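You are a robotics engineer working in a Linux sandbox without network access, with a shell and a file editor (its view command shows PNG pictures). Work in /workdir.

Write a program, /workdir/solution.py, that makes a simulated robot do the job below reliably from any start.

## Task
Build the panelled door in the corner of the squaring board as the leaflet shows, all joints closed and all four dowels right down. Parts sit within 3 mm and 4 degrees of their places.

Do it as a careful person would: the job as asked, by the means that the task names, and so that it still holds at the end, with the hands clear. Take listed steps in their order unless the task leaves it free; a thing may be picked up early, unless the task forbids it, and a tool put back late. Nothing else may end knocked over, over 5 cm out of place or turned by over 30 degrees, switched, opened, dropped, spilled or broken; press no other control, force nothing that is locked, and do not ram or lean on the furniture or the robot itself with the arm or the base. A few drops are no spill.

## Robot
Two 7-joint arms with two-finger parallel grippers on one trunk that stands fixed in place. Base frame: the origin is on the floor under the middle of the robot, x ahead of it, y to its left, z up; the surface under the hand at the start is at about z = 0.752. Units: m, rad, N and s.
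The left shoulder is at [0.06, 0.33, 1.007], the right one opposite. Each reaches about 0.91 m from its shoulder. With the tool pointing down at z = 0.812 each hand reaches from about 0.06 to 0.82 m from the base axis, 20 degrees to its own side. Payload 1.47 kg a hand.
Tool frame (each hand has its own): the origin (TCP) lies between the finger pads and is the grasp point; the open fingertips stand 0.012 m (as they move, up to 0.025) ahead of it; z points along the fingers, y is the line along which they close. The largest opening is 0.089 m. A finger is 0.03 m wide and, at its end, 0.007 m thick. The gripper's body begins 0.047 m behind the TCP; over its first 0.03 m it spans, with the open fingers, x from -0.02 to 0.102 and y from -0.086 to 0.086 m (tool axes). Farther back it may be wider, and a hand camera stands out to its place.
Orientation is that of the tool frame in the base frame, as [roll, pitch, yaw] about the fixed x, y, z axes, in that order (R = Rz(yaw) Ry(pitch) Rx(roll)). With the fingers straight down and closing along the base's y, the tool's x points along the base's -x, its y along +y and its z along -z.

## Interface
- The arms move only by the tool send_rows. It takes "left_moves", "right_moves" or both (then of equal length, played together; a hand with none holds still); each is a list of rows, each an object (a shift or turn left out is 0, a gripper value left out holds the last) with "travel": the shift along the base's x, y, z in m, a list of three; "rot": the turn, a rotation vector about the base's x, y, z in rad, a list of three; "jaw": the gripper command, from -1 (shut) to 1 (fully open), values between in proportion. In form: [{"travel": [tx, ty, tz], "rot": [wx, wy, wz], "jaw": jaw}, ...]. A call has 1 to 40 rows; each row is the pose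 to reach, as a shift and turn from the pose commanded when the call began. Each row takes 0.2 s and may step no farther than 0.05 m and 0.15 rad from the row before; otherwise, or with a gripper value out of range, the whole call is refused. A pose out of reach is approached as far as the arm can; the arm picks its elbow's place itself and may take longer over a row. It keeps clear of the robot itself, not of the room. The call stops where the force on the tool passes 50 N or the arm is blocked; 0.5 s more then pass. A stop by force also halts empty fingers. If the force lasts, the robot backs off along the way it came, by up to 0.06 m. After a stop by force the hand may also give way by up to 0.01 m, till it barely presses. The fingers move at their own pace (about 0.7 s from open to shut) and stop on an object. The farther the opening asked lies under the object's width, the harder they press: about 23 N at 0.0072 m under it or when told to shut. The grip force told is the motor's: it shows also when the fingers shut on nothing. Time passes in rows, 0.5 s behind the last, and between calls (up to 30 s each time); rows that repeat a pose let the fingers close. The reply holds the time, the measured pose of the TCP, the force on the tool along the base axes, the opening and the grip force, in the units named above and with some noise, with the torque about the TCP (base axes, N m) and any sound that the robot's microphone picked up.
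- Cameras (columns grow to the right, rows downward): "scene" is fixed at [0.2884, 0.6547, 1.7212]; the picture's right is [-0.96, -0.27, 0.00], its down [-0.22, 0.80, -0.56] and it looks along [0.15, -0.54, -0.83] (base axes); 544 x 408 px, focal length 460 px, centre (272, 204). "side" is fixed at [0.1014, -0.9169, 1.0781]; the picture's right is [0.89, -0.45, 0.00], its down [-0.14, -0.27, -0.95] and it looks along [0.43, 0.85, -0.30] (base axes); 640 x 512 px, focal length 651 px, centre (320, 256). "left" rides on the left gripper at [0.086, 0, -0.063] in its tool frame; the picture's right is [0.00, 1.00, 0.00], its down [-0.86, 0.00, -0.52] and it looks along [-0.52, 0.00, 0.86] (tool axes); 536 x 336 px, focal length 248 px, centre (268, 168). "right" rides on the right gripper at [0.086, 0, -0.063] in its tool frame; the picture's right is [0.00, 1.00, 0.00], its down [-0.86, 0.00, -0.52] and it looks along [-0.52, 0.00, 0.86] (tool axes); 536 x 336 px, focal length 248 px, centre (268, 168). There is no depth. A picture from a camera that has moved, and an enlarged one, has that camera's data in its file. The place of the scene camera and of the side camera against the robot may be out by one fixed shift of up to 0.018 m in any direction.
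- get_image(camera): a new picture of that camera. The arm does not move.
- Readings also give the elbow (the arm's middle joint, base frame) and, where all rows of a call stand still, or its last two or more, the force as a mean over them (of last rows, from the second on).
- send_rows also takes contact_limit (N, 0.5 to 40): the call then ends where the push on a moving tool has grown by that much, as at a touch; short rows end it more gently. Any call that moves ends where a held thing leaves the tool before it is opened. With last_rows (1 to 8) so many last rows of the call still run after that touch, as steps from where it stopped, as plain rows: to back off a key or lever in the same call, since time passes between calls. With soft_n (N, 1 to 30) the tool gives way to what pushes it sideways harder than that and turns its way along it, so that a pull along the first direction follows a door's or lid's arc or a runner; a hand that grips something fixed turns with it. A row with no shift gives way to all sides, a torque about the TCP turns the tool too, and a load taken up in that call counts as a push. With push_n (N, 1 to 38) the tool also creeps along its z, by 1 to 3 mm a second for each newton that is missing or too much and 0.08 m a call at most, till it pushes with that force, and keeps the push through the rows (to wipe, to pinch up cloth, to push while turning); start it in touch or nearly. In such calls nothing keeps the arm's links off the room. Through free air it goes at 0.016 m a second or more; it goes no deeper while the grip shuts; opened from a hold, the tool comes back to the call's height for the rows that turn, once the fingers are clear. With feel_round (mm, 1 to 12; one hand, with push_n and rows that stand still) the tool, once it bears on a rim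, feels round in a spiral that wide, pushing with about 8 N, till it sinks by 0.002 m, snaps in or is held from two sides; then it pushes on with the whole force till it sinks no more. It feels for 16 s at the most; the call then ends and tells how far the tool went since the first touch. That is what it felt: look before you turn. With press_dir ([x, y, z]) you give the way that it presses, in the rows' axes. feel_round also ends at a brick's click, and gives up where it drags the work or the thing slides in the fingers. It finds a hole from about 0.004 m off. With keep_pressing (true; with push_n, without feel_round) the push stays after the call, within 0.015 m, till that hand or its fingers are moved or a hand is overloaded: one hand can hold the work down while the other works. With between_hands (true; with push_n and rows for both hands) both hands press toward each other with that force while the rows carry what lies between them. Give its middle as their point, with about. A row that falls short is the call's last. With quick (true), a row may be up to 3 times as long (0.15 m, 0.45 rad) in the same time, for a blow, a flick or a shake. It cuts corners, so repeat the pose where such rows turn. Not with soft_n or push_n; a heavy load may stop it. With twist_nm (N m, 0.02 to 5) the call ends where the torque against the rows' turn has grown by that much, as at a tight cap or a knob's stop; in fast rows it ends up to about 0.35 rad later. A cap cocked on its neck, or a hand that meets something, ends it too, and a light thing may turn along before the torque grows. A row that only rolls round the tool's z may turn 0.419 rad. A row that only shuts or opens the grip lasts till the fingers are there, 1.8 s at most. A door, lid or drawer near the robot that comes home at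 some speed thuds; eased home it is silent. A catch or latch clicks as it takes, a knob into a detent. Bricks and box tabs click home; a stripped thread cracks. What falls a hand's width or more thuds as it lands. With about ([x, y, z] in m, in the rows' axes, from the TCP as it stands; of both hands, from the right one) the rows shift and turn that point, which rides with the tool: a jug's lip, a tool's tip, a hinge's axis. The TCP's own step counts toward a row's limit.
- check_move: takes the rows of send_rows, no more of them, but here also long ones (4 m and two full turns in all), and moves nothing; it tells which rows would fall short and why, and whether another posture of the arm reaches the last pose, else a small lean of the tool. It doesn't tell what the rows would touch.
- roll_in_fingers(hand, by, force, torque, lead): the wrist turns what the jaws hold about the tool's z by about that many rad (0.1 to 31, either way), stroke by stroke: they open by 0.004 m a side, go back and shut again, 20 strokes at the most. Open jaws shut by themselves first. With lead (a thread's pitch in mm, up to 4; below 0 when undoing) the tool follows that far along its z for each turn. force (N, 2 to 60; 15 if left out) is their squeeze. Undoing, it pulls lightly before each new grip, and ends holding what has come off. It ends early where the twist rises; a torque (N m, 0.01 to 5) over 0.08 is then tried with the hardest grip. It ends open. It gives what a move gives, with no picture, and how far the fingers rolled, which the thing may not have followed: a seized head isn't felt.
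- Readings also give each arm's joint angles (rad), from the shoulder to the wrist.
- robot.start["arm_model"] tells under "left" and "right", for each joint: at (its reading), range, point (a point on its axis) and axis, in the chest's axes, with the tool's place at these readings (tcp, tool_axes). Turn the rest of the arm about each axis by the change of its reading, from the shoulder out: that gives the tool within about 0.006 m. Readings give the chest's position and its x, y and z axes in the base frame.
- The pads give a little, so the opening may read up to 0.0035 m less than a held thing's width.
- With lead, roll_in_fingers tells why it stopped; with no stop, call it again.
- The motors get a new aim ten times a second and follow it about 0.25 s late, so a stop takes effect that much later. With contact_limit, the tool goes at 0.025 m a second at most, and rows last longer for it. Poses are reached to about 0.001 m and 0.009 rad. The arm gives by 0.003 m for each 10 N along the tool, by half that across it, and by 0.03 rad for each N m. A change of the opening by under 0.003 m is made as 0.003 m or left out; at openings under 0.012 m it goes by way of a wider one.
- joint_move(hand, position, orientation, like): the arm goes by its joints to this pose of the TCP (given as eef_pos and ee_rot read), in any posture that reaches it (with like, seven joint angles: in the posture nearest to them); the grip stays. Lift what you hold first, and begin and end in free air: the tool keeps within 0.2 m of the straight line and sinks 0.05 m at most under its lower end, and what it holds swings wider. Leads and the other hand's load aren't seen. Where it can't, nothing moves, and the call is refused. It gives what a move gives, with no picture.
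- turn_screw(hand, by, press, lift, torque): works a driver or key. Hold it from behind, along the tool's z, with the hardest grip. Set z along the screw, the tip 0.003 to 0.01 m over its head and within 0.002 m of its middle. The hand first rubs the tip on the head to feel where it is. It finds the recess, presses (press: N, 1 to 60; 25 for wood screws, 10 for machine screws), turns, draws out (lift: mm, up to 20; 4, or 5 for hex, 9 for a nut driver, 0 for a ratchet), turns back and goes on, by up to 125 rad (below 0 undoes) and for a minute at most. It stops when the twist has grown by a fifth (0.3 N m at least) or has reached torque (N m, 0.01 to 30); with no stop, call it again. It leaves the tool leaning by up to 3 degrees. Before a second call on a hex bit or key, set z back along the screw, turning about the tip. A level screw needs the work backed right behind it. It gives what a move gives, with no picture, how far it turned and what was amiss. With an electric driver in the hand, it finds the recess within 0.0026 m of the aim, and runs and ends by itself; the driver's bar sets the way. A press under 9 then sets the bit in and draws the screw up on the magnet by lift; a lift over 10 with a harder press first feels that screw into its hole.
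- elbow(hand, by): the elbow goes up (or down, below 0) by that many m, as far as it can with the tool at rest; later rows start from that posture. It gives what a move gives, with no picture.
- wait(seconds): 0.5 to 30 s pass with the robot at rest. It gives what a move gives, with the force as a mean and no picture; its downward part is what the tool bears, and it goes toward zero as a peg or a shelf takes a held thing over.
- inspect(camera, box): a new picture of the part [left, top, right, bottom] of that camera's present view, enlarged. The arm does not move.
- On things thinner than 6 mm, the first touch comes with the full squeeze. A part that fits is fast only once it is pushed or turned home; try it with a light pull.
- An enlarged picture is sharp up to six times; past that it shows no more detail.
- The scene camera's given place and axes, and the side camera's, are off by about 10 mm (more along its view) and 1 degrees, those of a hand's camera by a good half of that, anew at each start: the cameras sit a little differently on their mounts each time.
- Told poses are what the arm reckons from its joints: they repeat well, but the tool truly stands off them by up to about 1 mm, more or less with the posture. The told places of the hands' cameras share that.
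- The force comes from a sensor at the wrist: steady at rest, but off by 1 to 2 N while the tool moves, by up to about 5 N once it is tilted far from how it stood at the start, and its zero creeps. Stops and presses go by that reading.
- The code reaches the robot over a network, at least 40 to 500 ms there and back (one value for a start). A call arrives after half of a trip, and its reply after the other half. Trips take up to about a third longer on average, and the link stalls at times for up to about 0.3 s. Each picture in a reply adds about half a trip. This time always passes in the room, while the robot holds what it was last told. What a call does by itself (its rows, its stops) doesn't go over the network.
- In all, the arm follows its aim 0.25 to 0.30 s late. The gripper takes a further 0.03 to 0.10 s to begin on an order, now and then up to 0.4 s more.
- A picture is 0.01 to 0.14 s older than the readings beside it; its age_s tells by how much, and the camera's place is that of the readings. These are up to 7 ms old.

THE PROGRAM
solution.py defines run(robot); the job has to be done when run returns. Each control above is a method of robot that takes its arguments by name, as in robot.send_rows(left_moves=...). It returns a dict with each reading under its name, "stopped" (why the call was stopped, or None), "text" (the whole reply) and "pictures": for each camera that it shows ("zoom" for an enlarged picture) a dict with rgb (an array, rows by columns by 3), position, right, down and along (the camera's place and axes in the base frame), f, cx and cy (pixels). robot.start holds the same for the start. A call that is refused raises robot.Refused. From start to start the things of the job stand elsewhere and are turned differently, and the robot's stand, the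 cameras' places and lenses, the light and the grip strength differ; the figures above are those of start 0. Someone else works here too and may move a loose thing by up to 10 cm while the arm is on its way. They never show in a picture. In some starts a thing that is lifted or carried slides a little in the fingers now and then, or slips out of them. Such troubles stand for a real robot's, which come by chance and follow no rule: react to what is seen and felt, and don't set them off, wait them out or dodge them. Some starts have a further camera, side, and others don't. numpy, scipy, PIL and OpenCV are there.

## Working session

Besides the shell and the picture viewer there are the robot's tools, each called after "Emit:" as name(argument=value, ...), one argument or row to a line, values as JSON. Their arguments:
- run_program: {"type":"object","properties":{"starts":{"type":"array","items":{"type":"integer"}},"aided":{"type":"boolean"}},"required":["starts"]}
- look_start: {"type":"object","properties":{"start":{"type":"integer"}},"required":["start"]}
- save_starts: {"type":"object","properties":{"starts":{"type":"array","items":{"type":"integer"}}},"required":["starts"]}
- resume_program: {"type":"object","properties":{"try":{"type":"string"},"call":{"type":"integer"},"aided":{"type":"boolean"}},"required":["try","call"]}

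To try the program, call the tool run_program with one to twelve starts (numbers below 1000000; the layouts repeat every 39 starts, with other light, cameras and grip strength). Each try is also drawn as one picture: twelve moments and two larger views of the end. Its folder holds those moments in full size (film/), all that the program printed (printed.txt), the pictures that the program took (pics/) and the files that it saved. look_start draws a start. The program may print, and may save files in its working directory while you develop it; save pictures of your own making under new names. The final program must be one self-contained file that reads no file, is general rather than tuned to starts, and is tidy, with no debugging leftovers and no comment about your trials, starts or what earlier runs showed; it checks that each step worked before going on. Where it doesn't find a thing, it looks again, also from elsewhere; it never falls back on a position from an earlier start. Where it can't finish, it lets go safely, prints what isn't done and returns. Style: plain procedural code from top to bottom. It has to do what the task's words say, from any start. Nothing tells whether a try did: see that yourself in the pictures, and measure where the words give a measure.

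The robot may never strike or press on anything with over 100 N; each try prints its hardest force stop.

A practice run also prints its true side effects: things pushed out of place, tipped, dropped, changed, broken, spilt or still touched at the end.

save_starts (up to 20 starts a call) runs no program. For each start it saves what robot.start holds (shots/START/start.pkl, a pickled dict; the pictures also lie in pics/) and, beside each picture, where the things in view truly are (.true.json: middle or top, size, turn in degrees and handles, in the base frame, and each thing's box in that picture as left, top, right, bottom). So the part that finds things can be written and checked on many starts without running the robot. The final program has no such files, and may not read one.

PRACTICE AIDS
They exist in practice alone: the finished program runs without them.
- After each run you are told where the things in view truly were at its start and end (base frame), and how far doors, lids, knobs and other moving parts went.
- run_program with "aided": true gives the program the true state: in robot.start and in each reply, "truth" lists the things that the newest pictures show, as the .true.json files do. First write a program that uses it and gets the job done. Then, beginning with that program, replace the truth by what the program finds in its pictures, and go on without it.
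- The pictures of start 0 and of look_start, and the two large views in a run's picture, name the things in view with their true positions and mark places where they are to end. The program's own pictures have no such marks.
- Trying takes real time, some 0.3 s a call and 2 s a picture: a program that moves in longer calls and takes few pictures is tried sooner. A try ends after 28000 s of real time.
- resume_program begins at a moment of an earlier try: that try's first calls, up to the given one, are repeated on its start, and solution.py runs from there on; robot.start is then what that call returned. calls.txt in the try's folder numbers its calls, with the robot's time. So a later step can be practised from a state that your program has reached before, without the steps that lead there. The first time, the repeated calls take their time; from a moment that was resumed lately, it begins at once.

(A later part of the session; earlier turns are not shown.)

```bash
cd /workdir && ls src dev && cat src/p2*.py
```

```text
dev:
ba0.pkl
ba0.py
base0.py
base1.py
cal.pkl
dl.sh
dt.py
fit0.py
layouts.pkl
lg.sh
m0.py
mont.py
objs.pkl
ortho.py
ov.sh
pt.py
sh.py
slide.py
t1.py
tail.py
v015.py
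vt.py
vt1.py
vt2.py
vt3.py

src:
p1_geometry.py
p2_vision.py
p3_motion.py
p4_finding.py
p5_handling.py
p6_job.py

# ---------------------------------------------------------------- seeing

FLAT, FREE = [0, 1, 5], [0, 1, 2, 3, 4, 5]


def eye_of(picture):
    return state["offset"][picture["hand"]] @ picture["told"] @ state["mount"][picture["hand"]]


def project(picture, points):
    seen = carried(np.linalg.inv(eye_of(picture)), points)
    return picture["f"] * seen[..., :2] / np.maximum(seen[..., 2:], 0.005) + picture["centre"]


def sample(image, pixels):
    flat = pixels.reshape(-1, 2).astype(np.float32)
    sheet = np.pad(flat, ((0, -len(flat) % 256), (0, 0))).reshape(-1, 256, 2)
    values = cv2.remap(image, sheet, None, cv2.INTER_LINEAR).reshape(-1, *image.shape[2:])
    return values[:len(flat)].reshape(pixels.shape[:-1] + image.shape[2:])


def mask_fingers(picture, margin):
    """Note which pixels are clear of the fingers and of the picture's border."""
    clear = np.zeros(picture["rgb"].shape[:2], np.uint8)
    clear[3:-3, 3:-3] = 1
    for middle, half in placed(picture["hand pose"], finger_boxes(picture["opening"])):
        hull = cv2.convexHull(project(picture, corners(middle, half + margin)).astype(np.int32))
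        cv2.fillConvexPoly(clear, hull, 0)
    picture["clear"] = clear


def in_view(picture, points, boxes):
    """Which points the picture shows, with these boxes in the way."""
    visible = sample(picture["clear"], project(picture, points)) > 0
    for middle, half in boxes:
        inverse = np.linalg.inv(middle)
        start = carried(inverse, points)
        run = carried(inverse, eye_of(picture)[:3, 3]) - start + 1e-9
        near, far = (-half - start) / run, (half - start) / run
        visible &= np.minimum(near, far).max(axis=1).clip(0) > np.maximum(near, far).min(axis=1).clip(None, 1)
    return visible


def find_edges(picture, thing, reach, blockers):
    """Look across each visible piece of the thing's edges for a step in the picture. Gives the pieces' points,
    the pixels that they move per metre, the step's offset in pixels (nan for none) and their groups."""
    pose, pieces, eye = thing["pose"], EDGES[thing["kind"]], eye_of(picture)[:3, 3]
    points, run, outward = carried(pose, pieces[:, :3]), pieces[:, 3:6] @ pose[:3, :3].T, pieces[:, 6:9] @ pose[:3, :3].T
    keep = in_view(picture, points + 0.0025 * outward - 0.0003 * pose[:3, 2], blockers)
    keep &= in_view(picture, points - 0.001 * outward + 0.001 * pose[:3, 2], blockers + boxes_of([thing]))
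    if not keep.any():
        return points[keep], points[keep], np.zeros(0), np.zeros(0)
    points, run, outward, pieces = points[keep], run[keep], outward[keep], pieces[keep]
    middle = project(picture, points)
    along = project(picture, points + run) - middle
    across = along[:, ::-1] * (1, -1) / np.linalg.norm(along, axis=1, keepdims=True)
    slope = np.stack([((project(picture, points + 1e-5 * axis) - middle) * across).sum(1) / 1e-5 for axis in np.eye(3)], 1)
    sign = np.sign((slope * outward).sum(1, keepdims=True))
    across, slope = across * sign, slope * sign
    span = np.clip(reach * (slope * outward).sum(1), 1.5, 20)[:, None]
    steps = np.arange(-np.ceil(span.max()) - 3, np.ceil(span.max()) + 3.1, 0.5)
    pixels = (middle[:, None, None] + np.linspace(-1, 1, 5)[:, None, None] * along[:, None, None]
              + steps[:, None] * across[:, None, None])
    colours = sample(picture["rgb"], pixels).mean(axis=1)
    change = -2 * gaussian_filter1d(colours, 1.6, axis=1, order=1)
    change /= gaussian_filter1d(colours, 6, axis=1) + 10
    flank_shows = ((eye - points) * outward).sum(1) > 0.15 * (eye - points) @ pose[:3, 2]
    contrast = np.where((pieces[:, 9] == RED) & flank_shows, BRIGHT, pieces[:, 9])[:, None]
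    strength = np.select([contrast == BRIGHT, contrast == RED], [change[..., 0], 3 * (change[..., 0] - change[..., 1])],
                         np.abs(change[..., 0]))
    before, at, after, steps = strength[:, :-2], strength[:, 1:-1], strength[:, 2:], steps[1:-1]
    merit = np.where((at >= before) & (at > after) & (at > 0.015) & (np.abs(steps) <= span + 0.5),
                     at * np.exp(-(steps / span) ** 2), 0)
    best = np.arange(len(points)), merit.argmax(axis=1)
    offset = steps[best[1]] + 0.25 * (before - after)[best] / np.minimum((before - 2 * at + after)[best], -1e-9)
    return points, slope, np.where(merit[best] > 0, offset, np.nan), pieces[:, 10]


def levers(pose, points, slope):
    """How the edges move in the picture with a small shift and turn of the pose."""
    local = slope @ pose[:3, :3]
    return np.hstack([local, np.cross(carried(np.linalg.inv(pose), points), local)])


def robust_solution(rows, offsets, slack, scale):
    """Least squares that discounts offsets beyond the scale and holds each unknown within about its slack."""
    found = np.isfinite(offsets)
    rows, offsets, solution = rows[found], offsets[found], np.zeros(rows.shape[1])
    for widening in (3, 2, 1, 1):
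        weighted = rows.T / (1 + ((offsets - rows @ solution) / (widening * scale[found])) ** 2)
        solution = np.linalg.solve(weighted @ rows + np.diag(1 / np.square(slack)), weighted @ offsets)
    return solution


def edge_evidence(pictures, thing, reach, blockers):
    return [np.concatenate(part) for part in zip(*(find_edges(p, thing, reach, blockers) for p in pictures))]


def near_boxes(thing, things):
    return boxes_of([other for other in things if other["kind"] == "leaflet"
                     or distance(other["pose"], thing["pose"]) < 0.4])


def fit(pictures, kind, pose, around, reach=0.004, freedom=FLAT):
    """Lay a thing's edges on the pictures. Gives the thing with its support: the share of its side edges, end
    edges and holes that were found where they belong (nan where hardly any are in view)."""
    thing = {"kind": kind, "pose": pose}
    blockers = near_boxes(thing, around)
    for span in (reach, reach, (reach + 0.0015) / 2, 0.0015, 0.0015):
        points, slope, offsets, groups = edge_evidence(pictures, thing, span, blockers)
        scale = np.maximum(0.5, 0.2 * span * np.linalg.norm(slope, axis=1))
        change = np.zeros(6)
        change[freedom] = robust_solution(levers(thing["pose"], points, slope)[:, freedom], offsets,
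                                          np.array([0.002, 0.002, 0.002, 0.05, 0.05, 0.03])[freedom], scale)
        thing["pose"] = nudged(thing["pose"], change)
    close = np.abs(offsets) < np.maximum(1.0, 0.0008 * np.linalg.norm(slope, axis=1))
    thing["support"] = np.array([close[groups == g].mean() if (groups == g).sum() > 3 else np.nan for g in range(3)])
    thing["seen"] = close.sum() / len(EDGES[kind])
    return thing


def calibrate(hand, pictures, things, reaches):
    """Fit the camera's place on its mount together with the poses of things that the pictures show."""
    for reach in reaches:
        rows, offsets, scales = [], [], []
        for (i, thing), picture in itertools.product(enumerate(things), pictures):
            points, slope, offset, _ = find_edges(picture, thing, reach, near_boxes(thing, others(thing)))
            row = np.zeros((len(points), 6 + 3 * len(things)))
            row[:, :6] = -levers(eye_of(picture), points, slope)
            row[:, 6 + 3 * i:9 + 3 * i] = levers(thing["pose"], points, slope)[:, FLAT]
            rows.append(row)
            offsets.append(offset)
            scales.append(np.maximum(0.5, 0.25 * reach * np.linalg.norm(slope, axis=1)))
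        slack = [0.003] * 3 + [0.005] * 3 + [0.003, 0.003, 0.03] * len(things)
        solution = robust_solution(np.vstack(rows), np.concatenate(offsets), slack, np.concatenate(scales))
        state["mount"][hand] = nudged(state["mount"][hand], solution[:6])
        for thing, (x, y, yaw) in zip(things, solution[6:].reshape(-1, 3)):
            thing["pose"] = thing["pose"] @ frame(x, y, yaw=yaw)


CELL = 0.002


def plan_view(pictures, grid, z, contrast, known):
    """The direction of the pictures' edges on a level plane, merged, each edge counting one at most."""
    total, weight = np.zeros((2,) + grid.shape[:2], np.float32), np.zeros(grid.shape[:2], np.float32)
    for picture in pictures:
        pixels = project(picture, np.dstack([grid, np.full(grid.shape[:2], z)]))
        clear = picture["clear"].copy()
        for middle, half in known:
            above = np.maximum(corners(middle, half), (-np.inf, -np.inf, z))
            cv2.fillConvexPoly(clear, cv2.convexHull(project(picture, above).astype(np.int32)), 0)
        valid = cv2.erode(sample(clear, pixels), np.ones((3, 3)))
        light = np.log(sample(cv2.GaussianBlur(picture["rgb"], (0, 0), 0.8), pixels) + 10)
        plane = 3 * (light[..., 0] - light[..., 1]) if contrast == RED else 2 * light[..., 0] - light[..., 2]
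        slope = np.array(np.gradient(cv2.GaussianBlur(plane, (0, 0), 1.0)))
        total -= valid * slope / (np.hypot(*slope) + 0.03)
        weight += valid
    return total / np.maximum(weight, 1)


def search(pictures, kind, z, region, known, yaws=None, count=8):
    """Scores and poses where a kind of thing at height z best matches the pictures, within (x0, x1, y0, y1)."""
    pieces = EDGES[kind][EDGES[kind][:, 10] != HOLE]
    radius = np.linalg.norm(pieces[:, :2], axis=1).max()
    pad = int(radius / CELL) + 2
    xs, ys = (np.arange(-pad, int((high - low) / CELL) + pad + 1) * CELL + low for low, high in (region[:2], region[2:]))
    grid = np.stack(np.meshgrid(xs, ys, indexing="ij"), axis=2)
    levels = [(0.0 if kind == "leaflet" else piece[2], piece[9] == RED) for piece in pieces]
    views = {level: plan_view(pictures, grid, z + level[0], level[1], known) for level in set(levels)}
    groups = [END] if kind == "leaflet" else [SIDE, END]
    chosen = [np.nonzero(pieces[:, 10] == g)[0] for g in groups]
    chosen = [group[::1 + len(group) // 30] for group in chosen]
    height, width = len(xs) - 2 * pad, len(ys) - 2 * pad
    best, best_yaw = np.zeros((height, width), np.float32), np.zeros((height, width))
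    for yaw in np.arange(*(yaws or (0, PI)), 0.0045 / radius):
        rotation, shares, facing = turn((0, 0, yaw))[:2, :2], [], {}
        for group in chosen:
            shares.append(np.zeros_like(best))
            for k in group:
                key = (levels[k], pieces[k, 9], *np.round(pieces[k, 6:8]))
                if key not in facing:
                    normal = rotation @ pieces[k, 6:8]
                    response = cv2.addWeighted(views[levels[k]][0], normal[0], views[levels[k]][1], normal[1], 0)
                    facing[key] = np.abs(response) if pieces[k, 9] == ANY else response
                i, j = pad + np.round(rotation @ pieces[k, :2] / CELL).astype(int)
                shares[-1] += facing[key][i:i + height, j:j + width]
            shares[-1] /= len(group)
        score = (sum(shares) + np.minimum(shares[0], shares[-1])) / (len(shares) + 1)
        best_yaw[score > best] = yaw
        best = np.maximum(best, score)
    peaks = np.argwhere((best == cv2.dilate(best, np.ones((9, 9)))) & (best > 0.12))
    peaks = sorted(peaks, key=lambda peak: -best[tuple(peak)])[:count]
    return [(best[i, j], frame(xs[i + pad], ys[j + pad], z, best_yaw[i, j])) for i, j in peaks]



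def change_since(earlier, picture):
    """How much each pixel of a picture differs from an earlier one that was taken from the same place."""
    marks = carried(picture["hand pose"], [(x, y, -0.2) for x in (-0.1, 0.05) for y in (-0.1, 0.1)])
    warp = cv2.getPerspectiveTransform(*(np.float32(project(one, marks)) for one in (earlier, picture)))
    then, now = (np.log(cv2.GaussianBlur(one["rgb"][..., 0], (0, 0), 0.7) + 15) for one in (earlier, picture))
    then = cv2.warpPerspective(then, warp, now.shape[::-1], borderMode=cv2.BORDER_REPLICATE)
    now -= np.median(now - then)
    change = np.maximum(now - cv2.dilate(then, None), cv2.erode(then, None) - now)
    return cv2.morphologyEx(cv2.GaussianBlur(change, (0, 0), 0.7), cv2.MORPH_CLOSE, np.ones((7, 7)))


def new_bodies(pictures, changes, region, boxes, shunned):
    """Clouds of points that have changed in all pictures that show them past the boxes, the largest first."""
    xs, ys, zs = (np.arange(low, high, CELL) for low, high in (region[:2], region[2:], TABLE_TOP + np.array([0.004, 0.07])))
    grid = np.stack(np.meshgrid(xs, ys, zs, indexing="ij"), axis=3)
    changed = np.array([sample(change * picture["clear"], project(picture, grid)) > 0.1
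                        for picture, change in zip(pictures, changes)])
    solid = changed.sum(axis=0) >= 3
    points = grid[solid]
    keep = np.ones(len(points), bool)
    for picture, differs in zip(pictures, changed[:, solid]):
        keep &= differs | ~in_view(picture, points, boxes)
    for middle, half in boxes + shunned:
        keep &= (np.abs(carried(np.linalg.inv(middle), points)) - half).max(axis=1) > 0.002
    solid[solid.copy()] = keep
    labels, count = label(solid)
    return [grid[labels == 1 + k] for k in np.argsort(-np.bincount(labels[solid] - 1, minlength=count))[:5]]
```

```bash
cd /workdir && cat src/p3*.py src/p4*.py
```

```text
# ---------------------------------------------------------------- moving

TOOL = np.diag([1.0, -1.0, -1.0, 1.0])
CAMERA_AT, CAMERA_AXIS = np.array([0.086, 0, 0.063]), np.array([-0.517, 0, -0.856])


def command(name, **arguments):
    state["reply"] = getattr(state["robot"], name)(**arguments)


def here(hand):
    pose = frame(*state["reply"][hand + "_eef_pos"])
    pose[:3, :3] = Rotation.from_euler("xyz", state["reply"][hand + "_ee_rot"]).as_matrix()
    return state["offset"][hand] @ pose @ TOOL


def reachable(hand, pose, longest=0.632):
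    x, y, z = carried(np.linalg.inv(pose), state["shoulder"][hand])
    return 0.18 < np.hypot(np.hypot(x, y) - 0.076, z - 0.2468) < longest and abs(np.arctan2(-y, -x)) < 2.75


def room(pose, opening, boxes, load=()):
    """The gap that a hand, with the boxes of what it holds, leaves to other boxes."""
    return min(clearance(placed(pose, finger_boxes(opening) + list(load)), boxes),
               clearance(placed(pose, palm_boxes(opening)), boxes) - 0.004)


def arrived(hand, pose):
    """Whether the last call got to its pose. Later rows count from there, or else from where the hand stands."""
    there = not state["reply"]["stopped"] and distance(here(hand), pose) < 0.008
    state["aim"][hand] = pose if there else here(hand)
    return there


def move(hand, *path, opening=None, limit=None, step=0.04):
    """Move straight from pose to pose, or work the fingers only. False where the move was stopped."""
    if opening is not None:
        state["opening"][hand] = opening
    jaw = float(np.clip(2 * state["opening"][hand] / FULL_OPENING - 1, -1, 1))
    poses, start = [], state["aim"][hand]
    for goal in path or [start]:
        shift, spin = (goal - start)[:3, 3], turn_vector(relative(start, goal))
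        count = int(np.ceil(max(1, np.linalg.norm(shift) / step, np.linalg.norm(spin) / 0.14)))
        poses += [frame(*shift * share) @ nudged(start, [0, 0, 0, *spin * share])
                  for share in np.arange(1, count + 1) / count]
        start = goal
    while poses:
        aim, batch, poses = state["aim"][hand], poses[:40], poses[40:]
        rows = [{"travel": (pose - aim)[:3, 3].tolist(), "rot": turn_vector(pose @ np.linalg.inv(aim)).tolist(),
                 "jaw": jaw} for pose in batch]
        command("send_rows", **{hand + "_moves": rows}, **({"contact_limit": limit} if limit else {}))
        if not arrived(hand, batch[-1]):
            return False
    return True


def creep(hand, goal, limit):
    """Go slowly toward a pose, and on after each touch while that gains ground. False where it stays short."""
    left = distance(here(hand), goal)
    while not move(hand, goal, limit=limit, step=0.004):
        left, before = distance(here(hand), goal), left
        if before - left < 0.002 or left < 0.005:
            return False
    return True


def polar(hand, pose):
    """Radius and azimuth about the shoulder, height, turn against the azimuth, and tilt."""
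    x, y = pose[:2, 3] - state["shoulder"][hand][:2]
    azimuth, yaw = np.arctan2(y, x), heading(pose)
    return np.array([np.hypot(x, y), azimuth, pose[2, 3], wrapped(yaw - azimuth), *turn_vector(frame(yaw=-yaw) @ pose)])


def swing(hand, start, goal, inward):
    """Poses along an arc about the shoulder, drawn inward at its middle."""
    first, wrist = polar(hand, start), SIDES[hand] * state["reply"][hand + "_joint angles"][6]
    first[3] = wrist + wrapped(first[3] - wrist)
    change = polar(hand, goal) - first
    length = np.linalg.norm([abs(change[0]) + 2 * inward, change[1] * (first[0] + change[0] / 2), change[2]])
    spin = np.linalg.norm([change[1] + change[3], *change[4:]])
    path = []
    for share in np.linspace(0, 1, 2 + int(max(length / 0.033, spin / 0.125))):
        radius, azimuth, z, twist, *tilt = first + share * change
        x, y = state["shoulder"][hand][:2] + (radius - inward * np.sin(PI * share)) * turn((0, 0, azimuth))[:2, 0]
        path.append(nudged(frame(x, y, z, azimuth + twist), [0, 0, 0, *tilt]))
    return path


def glide(hand, pose):
    """Go to a pose by the joints, which brings the elbow back over the arm."""
    told = relative(state["offset"][hand], pose) @ TOOL
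    _, azimuth, _, twist, *_ = SIDES[hand] * polar(hand, pose)
    try:
        command("joint_move", hand=hand, position=told[:3, 3].tolist(), like=[-azimuth, 0.4, 0, 1.8, 0, 0.94, twist],
                orientation=Rotation.from_matrix(told[:3, :3]).as_euler("xyz").tolist())
    except state["robot"].Refused:
        return False
    return arrived(hand, pose)


def clear_way(hand, goal, opening, held, load):
    """The lowest swing to a pose that keeps clear of everything."""
    boxes, best = boxes_of(others(held)) + [ground(TABLE_TOP)], None
    for lift, inward in itertools.product((0, 0.012, 0.025, 0.04, 0.06, 0.1), (0, 0.05, 0.12)):
        path = swing(hand, raised(state["aim"][hand], lift), raised(goal, lift), inward)
        faults = sum(not reachable(hand, pose, 0.645) for pose in path)
        faults += sum(np.clip(0.015 - room(pose, opening, boxes, load), 0, 1) * 1000 for pose in path)
        if best is None or faults < best[0]:
            best = faults, path
        if not faults:
            break
    return best[1]


def travel(hand, goal, opening):
    """Take an empty hand to a pose. False where the move was stopped."""
    path = clear_way(hand, goal, max(state["opening"][hand], opening), None, ())
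    if distance(path[0], state["aim"][hand]) > 0.005:
        move(hand, path[0])
    if len(path) > 4 or abs(state["reply"][hand + "_joint angles"][2]) > 0.4:
        azimuth, radius = (np.array([polar(hand, pose)[k] for pose in path]) for k in (1, 0))
        legs = 1 + int(max(np.ptp(azimuth) / 0.9, radius.min() < min(radius[[0, -1]]) - 0.01))
        for leg in np.array_split(path, legs):
            if not glide(hand, leg[-1]) and not move(hand, *leg):
                return False
    return move(hand, path[-1], goal, opening=opening)


def haul(hand, goal, held, load):
    """Take a hand to a pose with the thing that it holds, whose boxes are the load."""
    return move(hand, *clear_way(hand, goal, state["opening"][hand], held, load), goal)


def park(hand):
    x, y, z = state["shoulder"][hand]
    travel(hand, frame(x + 0.27, y + SIDES[hand] * 0.19, z), FULL_OPENING)


def use(hand):
    """Make way for this hand."""
    if state["active"] != hand:
        park(state["active"])
        state["active"] = hand


def hands():
    return sorted(SIDES, key=lambda hand: hand != state["active"])


def nearer_hand(pose):
    return min(hands(), key=lambda hand: np.linalg.norm(pose[:3, 3] - state["shoulder"][hand]))


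def settle(hand):
    """Let the arm come to rest, and count later rows from where it stands."""
    command("wait", seconds=0.5)
    state["aim"][hand] = here(hand)


def look(hand):
    """Take a picture with a hand's camera."""
    settle(hand)
    shot = state["robot"].get_image(camera=hand)["pictures"][hand]
    told = frame(*shot["position"])
    told[:3, :3] = Rotation.from_matrix(np.transpose([shot["right"], shot["down"], shot["along"]])).as_matrix()
    picture = {"hand": hand, "hand pose": here(hand), "opening": state["reply"][hand + "_grip_width"],
               "told": told, "f": shot["f"], "centre": np.array([shot["cx"], shot["cy"]]) - 0.5,
               "rgb": np.asarray(shot["rgb"], np.float32)}
    mask_fingers(picture, 0.002)
    return picture


def viewpoint(hand, point, offset):
    """A pose from which the camera sees a point: at that offset from it, or as near to that as the arm gets."""
    boxes, toward = boxes_of(state["things"]), (state["shoulder"][hand] - point) * (1, 1, 0)
    sense = 1 if np.linalg.norm(toward) > 0.45 else -1
    for inward in np.arange(0, 0.6, 0.03):
        eye = point + offset + sense * inward * toward / np.linalg.norm(toward)
        options = []
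        for yaw, pitch in itertools.product(np.arange(-12, 12) * PI / 12, (0, 0.15, 0.3, 0.45, 0.55, 0.75)):
            pose = frame(*eye, yaw, pitch) @ frame(*-CAMERA_AT)
            miss = np.arccos(np.clip(pose[:3, :3] @ CAMERA_AXIS @ (point - eye) / np.linalg.norm(point - eye), -1, 1))
            if miss < 0.25 + inward and reachable(hand, pose):
                options.append((miss + 0.05 * abs(yaw), pose))
        for _, pose in sorted(options, key=lambda option: option[0]):
            if room(pose, FULL_OPENING, boxes) > 0.04:
                return pose
    raise Unfinished("a place cannot be looked at")


def look_at(hand, point, offset):
    use(hand)
    travel(hand, viewpoint(hand, np.array(point), np.array(offset)), FULL_OPENING)
    return look(hand)


# ---------------------------------------------------------------- finding things

TABLE = (0.22, 1.0, -0.78, 0.78)
HOLES = [(u, v) for u in (0.025, 0.177) for v in (0.02, 0.27)]
DOWEL_SPOTS = [frame(x, y, 0.006) for x in (-0.022, 0.022) for y in (-0.022, 0.022)]


def trust(thing):
    """How well the pictures bear a fitted thing out, from 0 to 1."""
    side, end, holes = thing["support"]
    return np.nanmin([np.nan_to_num(side), np.fmax(end, holes), 3 * thing["seen"], holes + 0.4])


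def identify(pictures, kind, pose, around):
    """Fit a part, telling by the holes which way a stile lies and which kind a rail is."""
    thing = fit(pictures, kind, pose, around, 0.005)
    if kind == "stile":
        turned = fit(pictures, kind, thing["pose"] @ frame(yaw=PI), around, 0.002)
        return max(thing, turned, key=lambda one: np.nan_to_num(one["support"][HOLE]))
    if kind.endswith("rail"):
        drilled = fit(pictures, "end rail", thing["pose"], around, 0.002)
        return drilled if drilled["support"][HOLE] > 0.45 else fit(pictures, "lock rail", thing["pose"], around, 0.002)
    return thing


def detect(pictures, kind, z, region, around):
    """The parts of a kind that the pictures show beside the things around, the surest first."""
    found = []
    for score, pose in search(pictures, kind, z, region, obstacles(around, z)):
        thing = identify(pictures, kind, pose, around)
        thing["merit"] = score * trust(thing)
        level = abs(grounded(thing["pose"])[2, 3] - z) < 0.001
        if thing["kind"] == kind and level and trust(thing) > 0.55 and np.isfinite(thing["support"][END]):
            found.append(thing)
    kept = []
    for thing in sorted(found, key=lambda one: -one["merit"]):
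        if clearance(boxes_of([thing]), obstacles(around + kept, z)) > -0.003:
            kept.append(thing)
    return kept


def find_board(hand, pictures):
    """Find the board with one hand's camera, and from it how that camera sits on its mount."""
    for picture in pictures:
        mask_fingers(picture, 0.008)
    for _, pose in search(pictures, "board", BOARD_TOP, (0.45, 0.95, -0.3, 0.4), [], (PI - 0.4, PI + 0.4), 3):
        board = fit(pictures, "board", pose, [], 0.008)
        middle = carried(board["pose"], (0.14, 0.14, 0))
        views = pictures + [look_at(hand, middle, offset) for offset in ((0, -0.155, 0.26), (0.13, 0, 0.23), (0, 0.155, 0.26))]
        for picture in views:
            mask_fingers(picture, 0.008)
        calibrate(hand, views, [board], (0.014, 0.014, 0.01, 0.007, 0.005, 0.003, 0.002, 0.002))
        for picture in views:
            mask_fingers(picture, 0.002)
        board = fit(views, "board", board["pose"], [], 0.002)
        if trust(board) > 0.6:
            return board
        state["mount"][hand] = np.eye(4)
    raise Unfinished("the squaring board was not found")


def sweep_table(hand, shift=0.0):
    """Pictures of one hand's half of the table."""
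    spots = ((0.48, 0.5), (0.72, 0.38), (0.45, 0.22), (0.66, 0.02))
    return [look_at(hand, (x - shift, SIDES[hand] * (y + shift), TABLE_TOP), (0.03, shift, 0.39)) for x, y in spots]


def survey():
    """Find the board, the leaflet and all the parts."""
    pictures = []
    for hand in hands():
        views = sweep_table(hand)
        board = find_board(hand, views)
        if all_of("board"):
            state["offset"][hand] = on_board(0, 0) @ np.linalg.inv(board["pose"])
            state["aim"][hand] = here(hand)
        else:
            state["things"].append(board)
        pictures += views
    stands = [fit(pictures, "leaflet", pose, others(), 0.006)
              for _, pose in search(pictures, "leaflet", TABLE_TOP, TABLE, boxes_of(others()), (-0.6, 0.6), 4)]
    fixed = others() + [stand for stand in sorted(stands, key=lambda one: -one["seen"])[:1] if stand["support"][END] > 0.5]
    for shift in (0.06, -0.06, None):
        state["things"] = list(fixed)
        for kind, count in COUNTS.items():
            state["things"] += detect(pictures, kind, TABLE_TOP, TABLE, others())[:count]
        missing = [kind for kind, count in COUNTS.items() if sum(one["merit"] > 0.3 for one in all_of(kind)) < count]
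        if not missing or shift is None:
            break
        pictures += [picture for hand in hands() for picture in sweep_table(hand, shift)]
    for kind, count in COUNTS.items():
        if len(all_of(kind)) < count:
            raise Unfinished(f"not every {kind} was found")
    state["things"] += [{"kind": "dowel", "pose": all_of("holder")[0]["pose"] @ spot, "spot": spot} for spot in DOWEL_SPOTS]


def confirm(pictures, thing, reach=0.005):
    """Update a thing's pose if the pictures show it about where it was."""
    found = max((fit(pictures, thing["kind"], thing["pose"], others(thing), span) for span in (reach, 0.002)), key=trust)
    if trust(found) > 0.55:
        thing.update(found)
    return trust(found) > 0.55


def detect_askew(pictures, thing, region):
    """Where the pictures show a part that may lie on other things or lean on them; None where they do not."""
    kind, around = thing["kind"], others(thing)
    length, width, _ = 2 * BOXES[kind][0][1]
    slants = [frame(pitch=0.018 * a / length, roll=0.012 * b / width) for a, b in ((0, 0), (1, 0), (-1, 0), (0, 1), (0, -1))]
    found = []
    for z in TABLE_TOP + np.array([0, 0.01, 0.02, 0.032]):
        poses = [pose for _, pose in search(pictures[:1], kind, z, region, obstacles(around, z + 0.02))
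                 if not any(np.linalg.norm((one["pose"] - pose)[:2, 3]) < 0.015 for one in around)]
        for pose, slant in itertools.product(poses[:3], slants):
            one = fit(pictures, kind, pose @ slant, around, 0.007, FREE)
            one = fit(pictures, kind, one["pose"], around, 0.004, FREE) if one["seen"] > 0.25 else one
            if trust(one) > 0.5 and clearance(boxes_of([one]), boxes_of(around)) > -0.004:
                found.append(one)
        if any(trust(one) > 0.8 for one in found):
            break
    if not found:
        return None
    pose = max(found, key=lambda one: one["seen"] * trust(one))["pose"]
    rim = corners(*BOXES[kind][0])
    level = np.abs(carried(pose, rim) - carried(grounded(pose), rim)).max() < 0.0035
    return identify(pictures, kind, grounded(pose) if level else pose, around)["pose"]


def find_again(hand, thing):
    """Look for a part round its last place, from several sides. Gives the pictures."""
    x, y, z = grounded(thing["pose"])[:3, 3]
    for span, height in ((0.14, 0.28), (0.25, 0.38)):
        pictures = [look_at(hand, (x, y, z), (*offset, height)) for offset in ((0.04, 0), (0, 0.15), (0, -0.15))]
        if confirm(pictures, thing) and trust(thing) > 0.8:
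            return pictures
        pose = detect_askew(pictures, thing, (x - span, x + span, y - span, y + span))
        if pose is not None:
            thing.update(pose=pose, groove=False)
            return pictures
    raise Unfinished(f"the {thing['kind']} is lost")


def sockets():
    """The poses of dowels that stand in the door's holes or in the holder's."""
    return [on_board(u, v) for u, v in HOLES] + [all_of("holder")[0]["pose"] @ spot for spot in DOWEL_SPOTS]


def dowel_pose(cloud):
    """The pose of the dowel that a cloud of points shows, standing, lying or leaning; None where it shows none."""
    middle = cloud.mean(axis=0)
    axis = np.linalg.svd(cloud - middle, full_matrices=False)[2][0]
    axis *= np.sign(axis[2]) or 1
    low, high = np.percentile((cloud - middle) @ axis, (1, 99))
    thickness = np.linalg.norm(np.cross(cloud - middle, axis), axis=1).mean()
    if len(cloud) < 60 or not 0.015 < high - low < 0.07 or thickness > 0.008:
        return None
    if axis[2] > 0.95:
        near = [pose for pose in sockets() if np.linalg.norm(pose[:2, 3] - middle[:2]) < 0.005]
        return near[0] if near else frame(*middle[:2], surface(*middle[:2]))
    middle += axis * (low + high) / 2
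    if high - low < 0.035:
        return None
    if axis[2] < 0.12:
        middle[2], axis[2] = surface(*middle[:2]) + 0.005, 0
    return frame(*middle - 0.025 * axis, np.arctan2(axis[1], axis[0]), -np.arccos(axis[2]))


def view_dowel_paths():
    """Take pictures of the door and of the way to the holder, to tell later where a dropped dowel lies."""
    door, holder = on_board(0.101, 0.145), all_of("holder")[0]["pose"]
    hand = nearer_hand(holder)
    state["earlier"] = [look_at(hand, door[:3, 3] + share * (holder - door)[:3, 3], (*offset, 0.26)) for share, offset in (
        (0, (0.14, 0)), (0, (-0.04, -0.16)), (0, (-0.04, 0.16)), (0.7, (-0.04, 0.16)), (0.7, (0.14, 0)), (0.7, (-0.04, -0.16)))]


def find_dowel(dowel):
    """Find a dowel by what has changed round the door. Where nothing has, it stands in the holder."""
    pictures = []
    for earlier in state["earlier"]:
        use(earlier["hand"])
        travel(earlier["hand"], earlier["hand pose"], FULL_OPENING)
        pictures.append(look(earlier["hand"]))
    taken = sockets()[4:] + [one["pose"] for one in all_of("dowel") if one is not dowel]
    shunned = [box(-0.009, 0.009, -0.009, 0.009, 0, 0.06, pose) for pose in taken]
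    clouds = new_bodies(pictures, list(map(change_since, state["earlier"], pictures)), TABLE, boxes_of(others(dowel)), shunned)
    poses = [pose for pose in map(dowel_pose, clouds) if pose is not None]
    dowel["pose"] = poses[0] if poses else all_of("holder")[0]["pose"] @ dowel["spot"]


def groove_depth(picture, rail, side):
    """How much darker one flank of a rail is at half height than above and below; nan where it is not seen well."""
    x, z = np.meshgrid(np.linspace(-0.05, 0.05, 21), np.linspace(0.001, 0.019, 19))
    points = carried(rail["pose"], np.dstack([x, np.full_like(x, side * 0.02), z]))
    pixels = project(picture, points)
    shown = in_view(picture, points[4] + side * 0.001 * rail["pose"][:3, 1], near_boxes(rail, others()))
    if shown.sum() < 8 or np.linalg.norm(pixels[0, 10] - pixels[-1, 10]) < 7:
        return np.nan
    profile = np.log(sample(picture["rgb"], pixels)[:, shown, 0].mean(axis=1) + 10)
    return max(min(profile[:i].max(), profile[i:].max()) - profile[i] for i in range(6, 13))


def find_groove(hand, rail):
    """Look at the flanks of an end rail and turn its frame so that the groove lies toward -y."""
    depths = {}
    for side, away in ((1, 0.13), (-1, 0.13), (1, 0.09), (-1, 0.09)):
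        middle = carried(rail["pose"], (0, 0, 0.01))
        picture = look_at(hand, middle, rail["pose"][:3, :3] @ (0, side * away, 0.17))
        if not confirm([picture], rail):
            find_again(hand, rail)
            return
        depth = groove_depth(picture, rail, side)
        if np.isfinite(depth):
            depths[side] = depth
        if len(depths) == 2:
            break
    if depths:
        if depths.get(1, 0.1) > depths.get(-1, 0.1):
            rail["pose"] = rail["pose"] @ frame(yaw=PI)
        rail["groove"] = True
```

```bash
cd /workdir && cat src/p5*.py
```

```text
# ---------------------------------------------------------------- handling parts

WIDTHS = {"stile": 0.04, "end rail": 0.04, "lock rail": 0.04, "muntin": 0.03, "panel": 0.058, "dowel": 0.01}
HOVER = 0.1


@functools.cache
def grips(kind):
    """Ways to grip a part, the plainest first: cost, the hand's pose in the part's frame as it takes the part and
    once the part has lined up with the pads, and the opening to come with."""
    width, options = WIDTHS[kind], []
    to_tcp = frame(z=fingertip(width))
    if kind == "dowel":
        for yaw, pitch, margin in itertools.product(np.arange(8) * PI / 4, (0, 0.17, 0.35, 0.52), (0.014, 0.008)):
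            grip = frame(0, 0, 0.032, yaw, pitch) @ to_tcp
            options.append((2.5 * pitch + (margin < 0.01), grip, grip, width + margin))
        for yaw, pitch, margin in itertools.product((0, PI), (0.67, 0.78, 0.9, 1.02, 1.3, PI / 2), (0.014, 0.008)):
            by_corner = frame(0.0047, 0, 0.043, pitch=pitch) @ frame(-0.015, yaw=yaw) @ to_tcp
            options.append((6 + 2 * abs(pitch - 0.78) + (margin < 0.01), by_corner, by_corner, width + margin))
        return sorted(options, key=lambda option: option[0])
    shifts = {"stile": 0.03, "muntin": 0.01, "panel": 0.01}.get(kind, 0.02) * np.arange(-2, 3)
    flank = 0.0126 if kind == "panel" else 0.02
    for shift, yaw, pitch, roll, (height, cost), margin in itertools.product(
            shifts, (0, PI), 0.174 * np.arange(-3, 4), 0.065 * np.arange(-4, 5),
            ((0.003, 0), (0.008, 0.6), (0.014, 2)), (0.014, 0.008)):
        margin += 0.017 * abs(roll)
        height += 0.015 * abs(np.sin(pitch)) + (width + margin) / 2 * abs(roll)
        if height + width / 2 * abs(roll) < flank - 0.0045 + 0.009 * abs(np.sin(pitch)):
            cost += abs(shift) / shifts[-1] + 2.5 * abs(pitch) + 15 * abs(roll) + (margin < 0.0139)
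            options.append((cost, frame(shift, 0, height, yaw, pitch, roll) @ to_tcp,
                            frame(shift, 0, height, yaw, pitch) @ to_tcp, width + margin))
    return sorted(options, key=lambda option: option[0])


def plan(thing, goals, start=None):
    """The best hand and grip to take a part to one of the goals; None where there is none."""
    start = thing["pose"] if start is None else start
    floors = (lowest(placed(pose, BOXES[thing["kind"]])) for pose in (start, goals[0]))
    before, after = (obstacles(others(thing), floor) + [ground(floor - 0.0035)] for floor in floors)
    best = {"cost": np.inf}
    for cost, grip, held, opening in grips(thing["kind"]):
        if cost >= best["cost"]:
            break
        for hand in hands():
            if not reachable(hand, start @ grip):
                continue
            ends = [goal for goal in goals if reachable(hand, goal @ held)]
            first_gap = room(start @ grip, opening, before) if ends else 0
            for goal in ends if first_gap > 0.001 else []:
                total = cost + 0.7 * (hand != state["active"]) + 500 * max(0, 0.006 - first_gap)
                total += sum(2 for tried in thing.get("failed", []) if tried["hand"] == hand
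                             and np.abs(tried["grip"] - grip)[:2].max() < 0.2 and distance(tried["grip"], grip) < 0.015)
                total += 0.1 * (polar(hand, start @ grip)[3] ** 2 + polar(hand, goal @ held)[3] ** 2)
                gap = room(goal @ held, WIDTHS[thing["kind"]] + 0.01, after) if total < best["cost"] else 0
                total += 500 * max(0, 0.004 - gap)
                if gap > 0.001 and total < best["cost"]:
                    best = {"cost": total, "thing": thing, "hand": hand, "grip": grip, "held": held,
                            "opening": opening, "goal": goal}
    return best if "hand" in best else None


def holding(way):
    return abs(state["reply"][way["hand"] + "_grip_width"] - WIDTHS[way["thing"]["kind"]] + 0.001) < 0.004


def held_pose(way):
    return here(way["hand"]) @ np.linalg.inv(way["held"])


def close_on(way):
    """Go down from the hover and grip. Where that fails, go back up."""
    hand, thing, pose = way["hand"], way["thing"], way["thing"]["pose"] @ way["grip"]
    if move(hand, pose @ frame(z=0.035), opening=way["opening"]):
        move(hand, pose, limit=5)
    if distance(here(hand), pose) < 0.004:
        move(hand, opening=WIDTHS[thing["kind"]] - 0.009)
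        if holding(way):
            state["way"] = way
            return True
        move(hand, opening=max(way["opening"], state["reply"][hand + "_grip_width"] + 0.008))
    move(hand, pose @ frame(z=HOVER))
    thing.setdefault("failed", []).append(way)
    return False


def take(way):
    """Look at a part from above and grip it. Where that fails, find out where it and its neighbours lie now."""
    hand, thing = way["hand"], way["thing"]
    planned = thing["pose"]
    use(hand)
    travel(hand, planned @ way["grip"] @ frame(z=HOVER), FULL_OPENING)
    if confirm([look(hand)], thing) or thing.pop("still", False):
        if distance(planned, thing["pose"]) > 0.005:
            return False
        if close_on(way):
            return True
    pictures = find_again(hand, thing)
    thing["still"] = distance(planned, thing["pose"]) < 0.004
    for other in all_of(*COUNTS):
        if thing["still"] and "slot" not in other and distance(other["pose"], planned) < 0.2 and not confirm(pictures, other):
            find_again(hand, other)
    return False


def let_go(way):
    hand = way["hand"]
    state["way"] = None
    move(hand, opening=WIDTHS[way["thing"]["kind"]] + 0.01)
    move(hand, state["aim"][hand] @ frame(z=0.05))


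def release(way):
    """Let go of a part and see where it lies."""
    hand, thing = way["hand"], way["thing"]
    thing["pose"], dropped = grounded(held_pose(way)), not holding(way)
    let_go(way)
    move(hand, state["aim"][hand] @ frame(z=HOVER - 0.05), opening=FULL_OPENING)
    if dropped or not confirm([look(hand)], thing, 0.008):
        find_again(hand, thing)


def carry(way):
    """Lift the part in the hand and lay it down at its goal."""
    hand, thing, goal = way["hand"], way["thing"], way["goal"] @ way["held"]
    load = placed(np.linalg.inv(way["held"]), BOXES[thing["kind"]])
    if move(hand, raised(state["aim"][hand], 0.025)) and holding(way):
        haul(hand, raised(goal, 0.02), thing, load)
    if holding(way):
        aim = state["aim"][hand]
        move(hand, raised(aim, grounded(held_pose(way))[2, 3] - held_pose(way)[2, 3] - 0.003), limit=3)
    release(way)


def both_ways(kind, pose):
    return [pose] if kind in ("stile", "end rail") else [pose, pose @ frame(yaw=PI)]


def lies_at(thing, pose, shift, angle):
    return any(distance(thing["pose"], one) < shift and abs(heading(relative(one, thing["pose"]))) < angle
               for one in both_ways(thing["kind"], pose))


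def plan_by_stopover(thing, goals):
    """A way to a free place on the board from which the part can be taken on to one of the goals."""
    boxes = obstacles(others(thing), BOARD_TOP)
    for u, v, yaw in itertools.product((0.2, 0.245, 0.15), (0.145, 0.1, 0.19), np.arange(4) * PI / 2):
        stop = on_board(u, v, yaw)
        if clearance(placed(stop, BOXES[thing["kind"]]), boxes) > 0.012 and plan(thing, goals, stop):
            way = plan(thing, [stop])
            if way:
                return way
    return None


def drag(thing):
    """Draw a part that cannot be gripped to a freer place, with the fingertips on its top."""
    hand, pose, options = nearer_hand(thing["pose"]), thing["pose"], []
    boxes = obstacles(others(thing), pose[2, 3])
    for angle, length in itertools.product(np.arange(12) * PI / 6, (0.02, 0.04, 0.07)):
        shifts = [frame(run * np.cos(angle), run * np.sin(angle)) for run in np.linspace(0, length, 5)]
        gaps = [min(0.025, clearance(placed(shift @ pose, BOXES[thing["kind"]]), boxes)) for shift in shifts]
        remote = abs(polar(hand, shifts[-1] @ pose)[0] - 0.5)
        options.append((gaps[-1] + 3 * (min(gaps) - gaps[0]) - 0.03 * length - 0.08 * remote, shifts[-1]))
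    shift = max(options, key=lambda option: option[0])[1]
    for pitch in (0, 0.2, 0.4, 0.6, 0.8):
        top = frame(*carried(pose, (0, 0, 0.02)), polar(hand, pose)[1], pitch) @ frame(0.015 * (pitch > 0), 0, fingertip(0.01))
        if reachable(hand, top):
            break
    use(hand)
    travel(hand, raised(top, 0.03), 0.01)
    if not move(hand, raised(top, -0.012), limit=3, step=0.004):
        pressed = raised(state["aim"][hand], -0.002)
        move(hand, pressed)
        move(hand, shift @ pressed, limit=12, step=0.004)
    move(hand, raised(state["aim"][hand], 0.05))
    thing["pose"] = shift @ pose
    find_again(hand, thing)


def choose(kind, pose):
    """The loose part of a kind that is easiest to take to a pose."""
    loose = [thing for thing in all_of(kind) if "slot" not in thing]
    ways = [plan(thing, [pose, pose @ frame(yaw=PI)]) or {"cost": 50} for thing in loose]
    return min(zip(loose, ways), key=lambda pair: pair[1]["cost"] + 5 * distance(pair[0]["pose"], pose))[0]


def fetch(thing, pose, shift=0.012, angle=0.15):
    """See to it that a part lies on the board, that near to a pose."""
    goals = both_ways(thing["kind"], pose)
    for _ in range(12):
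        if thing["kind"] == "end rail" and not thing.get("groove"):
            find_groove(nearer_hand(thing["pose"]), thing)
        elif lies_at(thing, pose, shift, angle):
            return
        else:
            way = plan(thing, goals) or plan_by_stopover(thing, goals)
            if way is None:
                drag(thing)
            elif take(way):
                carry(way)
    raise Unfinished(f"the {thing['kind']} could not be brought to the board")


def grab(thing, entry, end):
    """Bring a part to its entry on the board and grip it there, to slide it on to the end pose."""
    for _ in range(5):
        fetch(thing, entry)
        way = plan(thing, [min(both_ways(thing["kind"], end), key=lambda one: abs(heading(relative(one, thing["pose"]))))])
        if way and take(way):
            return way
    raise Unfinished(f"the {thing['kind']} could not be gripped on the board")


def lead(way, u, v, limit=8):
    """Slide the part in the hand to a place on the board. False where something stopped it."""
    yaw = heading(relative(on_board(0, 0), way["goal"]))
    return creep(way["hand"], on_board(u, v, yaw) @ way["held"], limit)


def push(face, run_up, opening, beyond=0.003, height=0.003):
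    """Push a face along the x axis of its final pose, with the edges of both fingers. Gives how far short it stays."""
    for pitch, hand in itertools.product((0, 0.08, 0.16, 0.25), hands()):
        grip = frame(z=height + 0.03 * np.sin(pitch), pitch=pitch) @ frame(-0.0147, 0, fingertip(opening))
        start, end = face @ frame(-run_up) @ grip, face @ frame(beyond) @ grip
        if reachable(hand, start) and reachable(hand, end):
            break
    use(hand)
    travel(hand, raised(start, 0.04), opening)
    if not move(hand, start, limit=4):
        move(hand, raised(start, 0.04))
        return run_up
    creep(hand, end, 8)
    short = -relative(face, here(hand) @ np.linalg.inv(grip))[0, 3]
    back = face @ frame(-short - 0.005) @ grip
    move(hand, back, raised(back, 0.05))
    return short


def push_in(thing, slot, half_depth, opening, beyond):
    """Push a part from behind until it lies at its slot. Gives how far short it stays."""
    u, v = board_place(slot)
    rear = max(board_place(frame(*corner))[0] for item in boxes_of([thing]) for corner in corners(*item))
    across = board_place(thing["pose"])[1]
    short = push(on_board(u + half_depth, across, PI), rear - u - half_depth + 0.008, opening, beyond)
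    thing["pose"] = on_board(u + max(short, 0), across, heading(relative(on_board(0, 0), slot)))
    return short


def inspect(thing):
    """Look at a part on the board from above."""
    hand = state["active"]
    if not confirm([look_at(hand, thing["pose"][:3, 3], (0.04, 0, 0.22))], thing):
        find_again(hand, thing)
```

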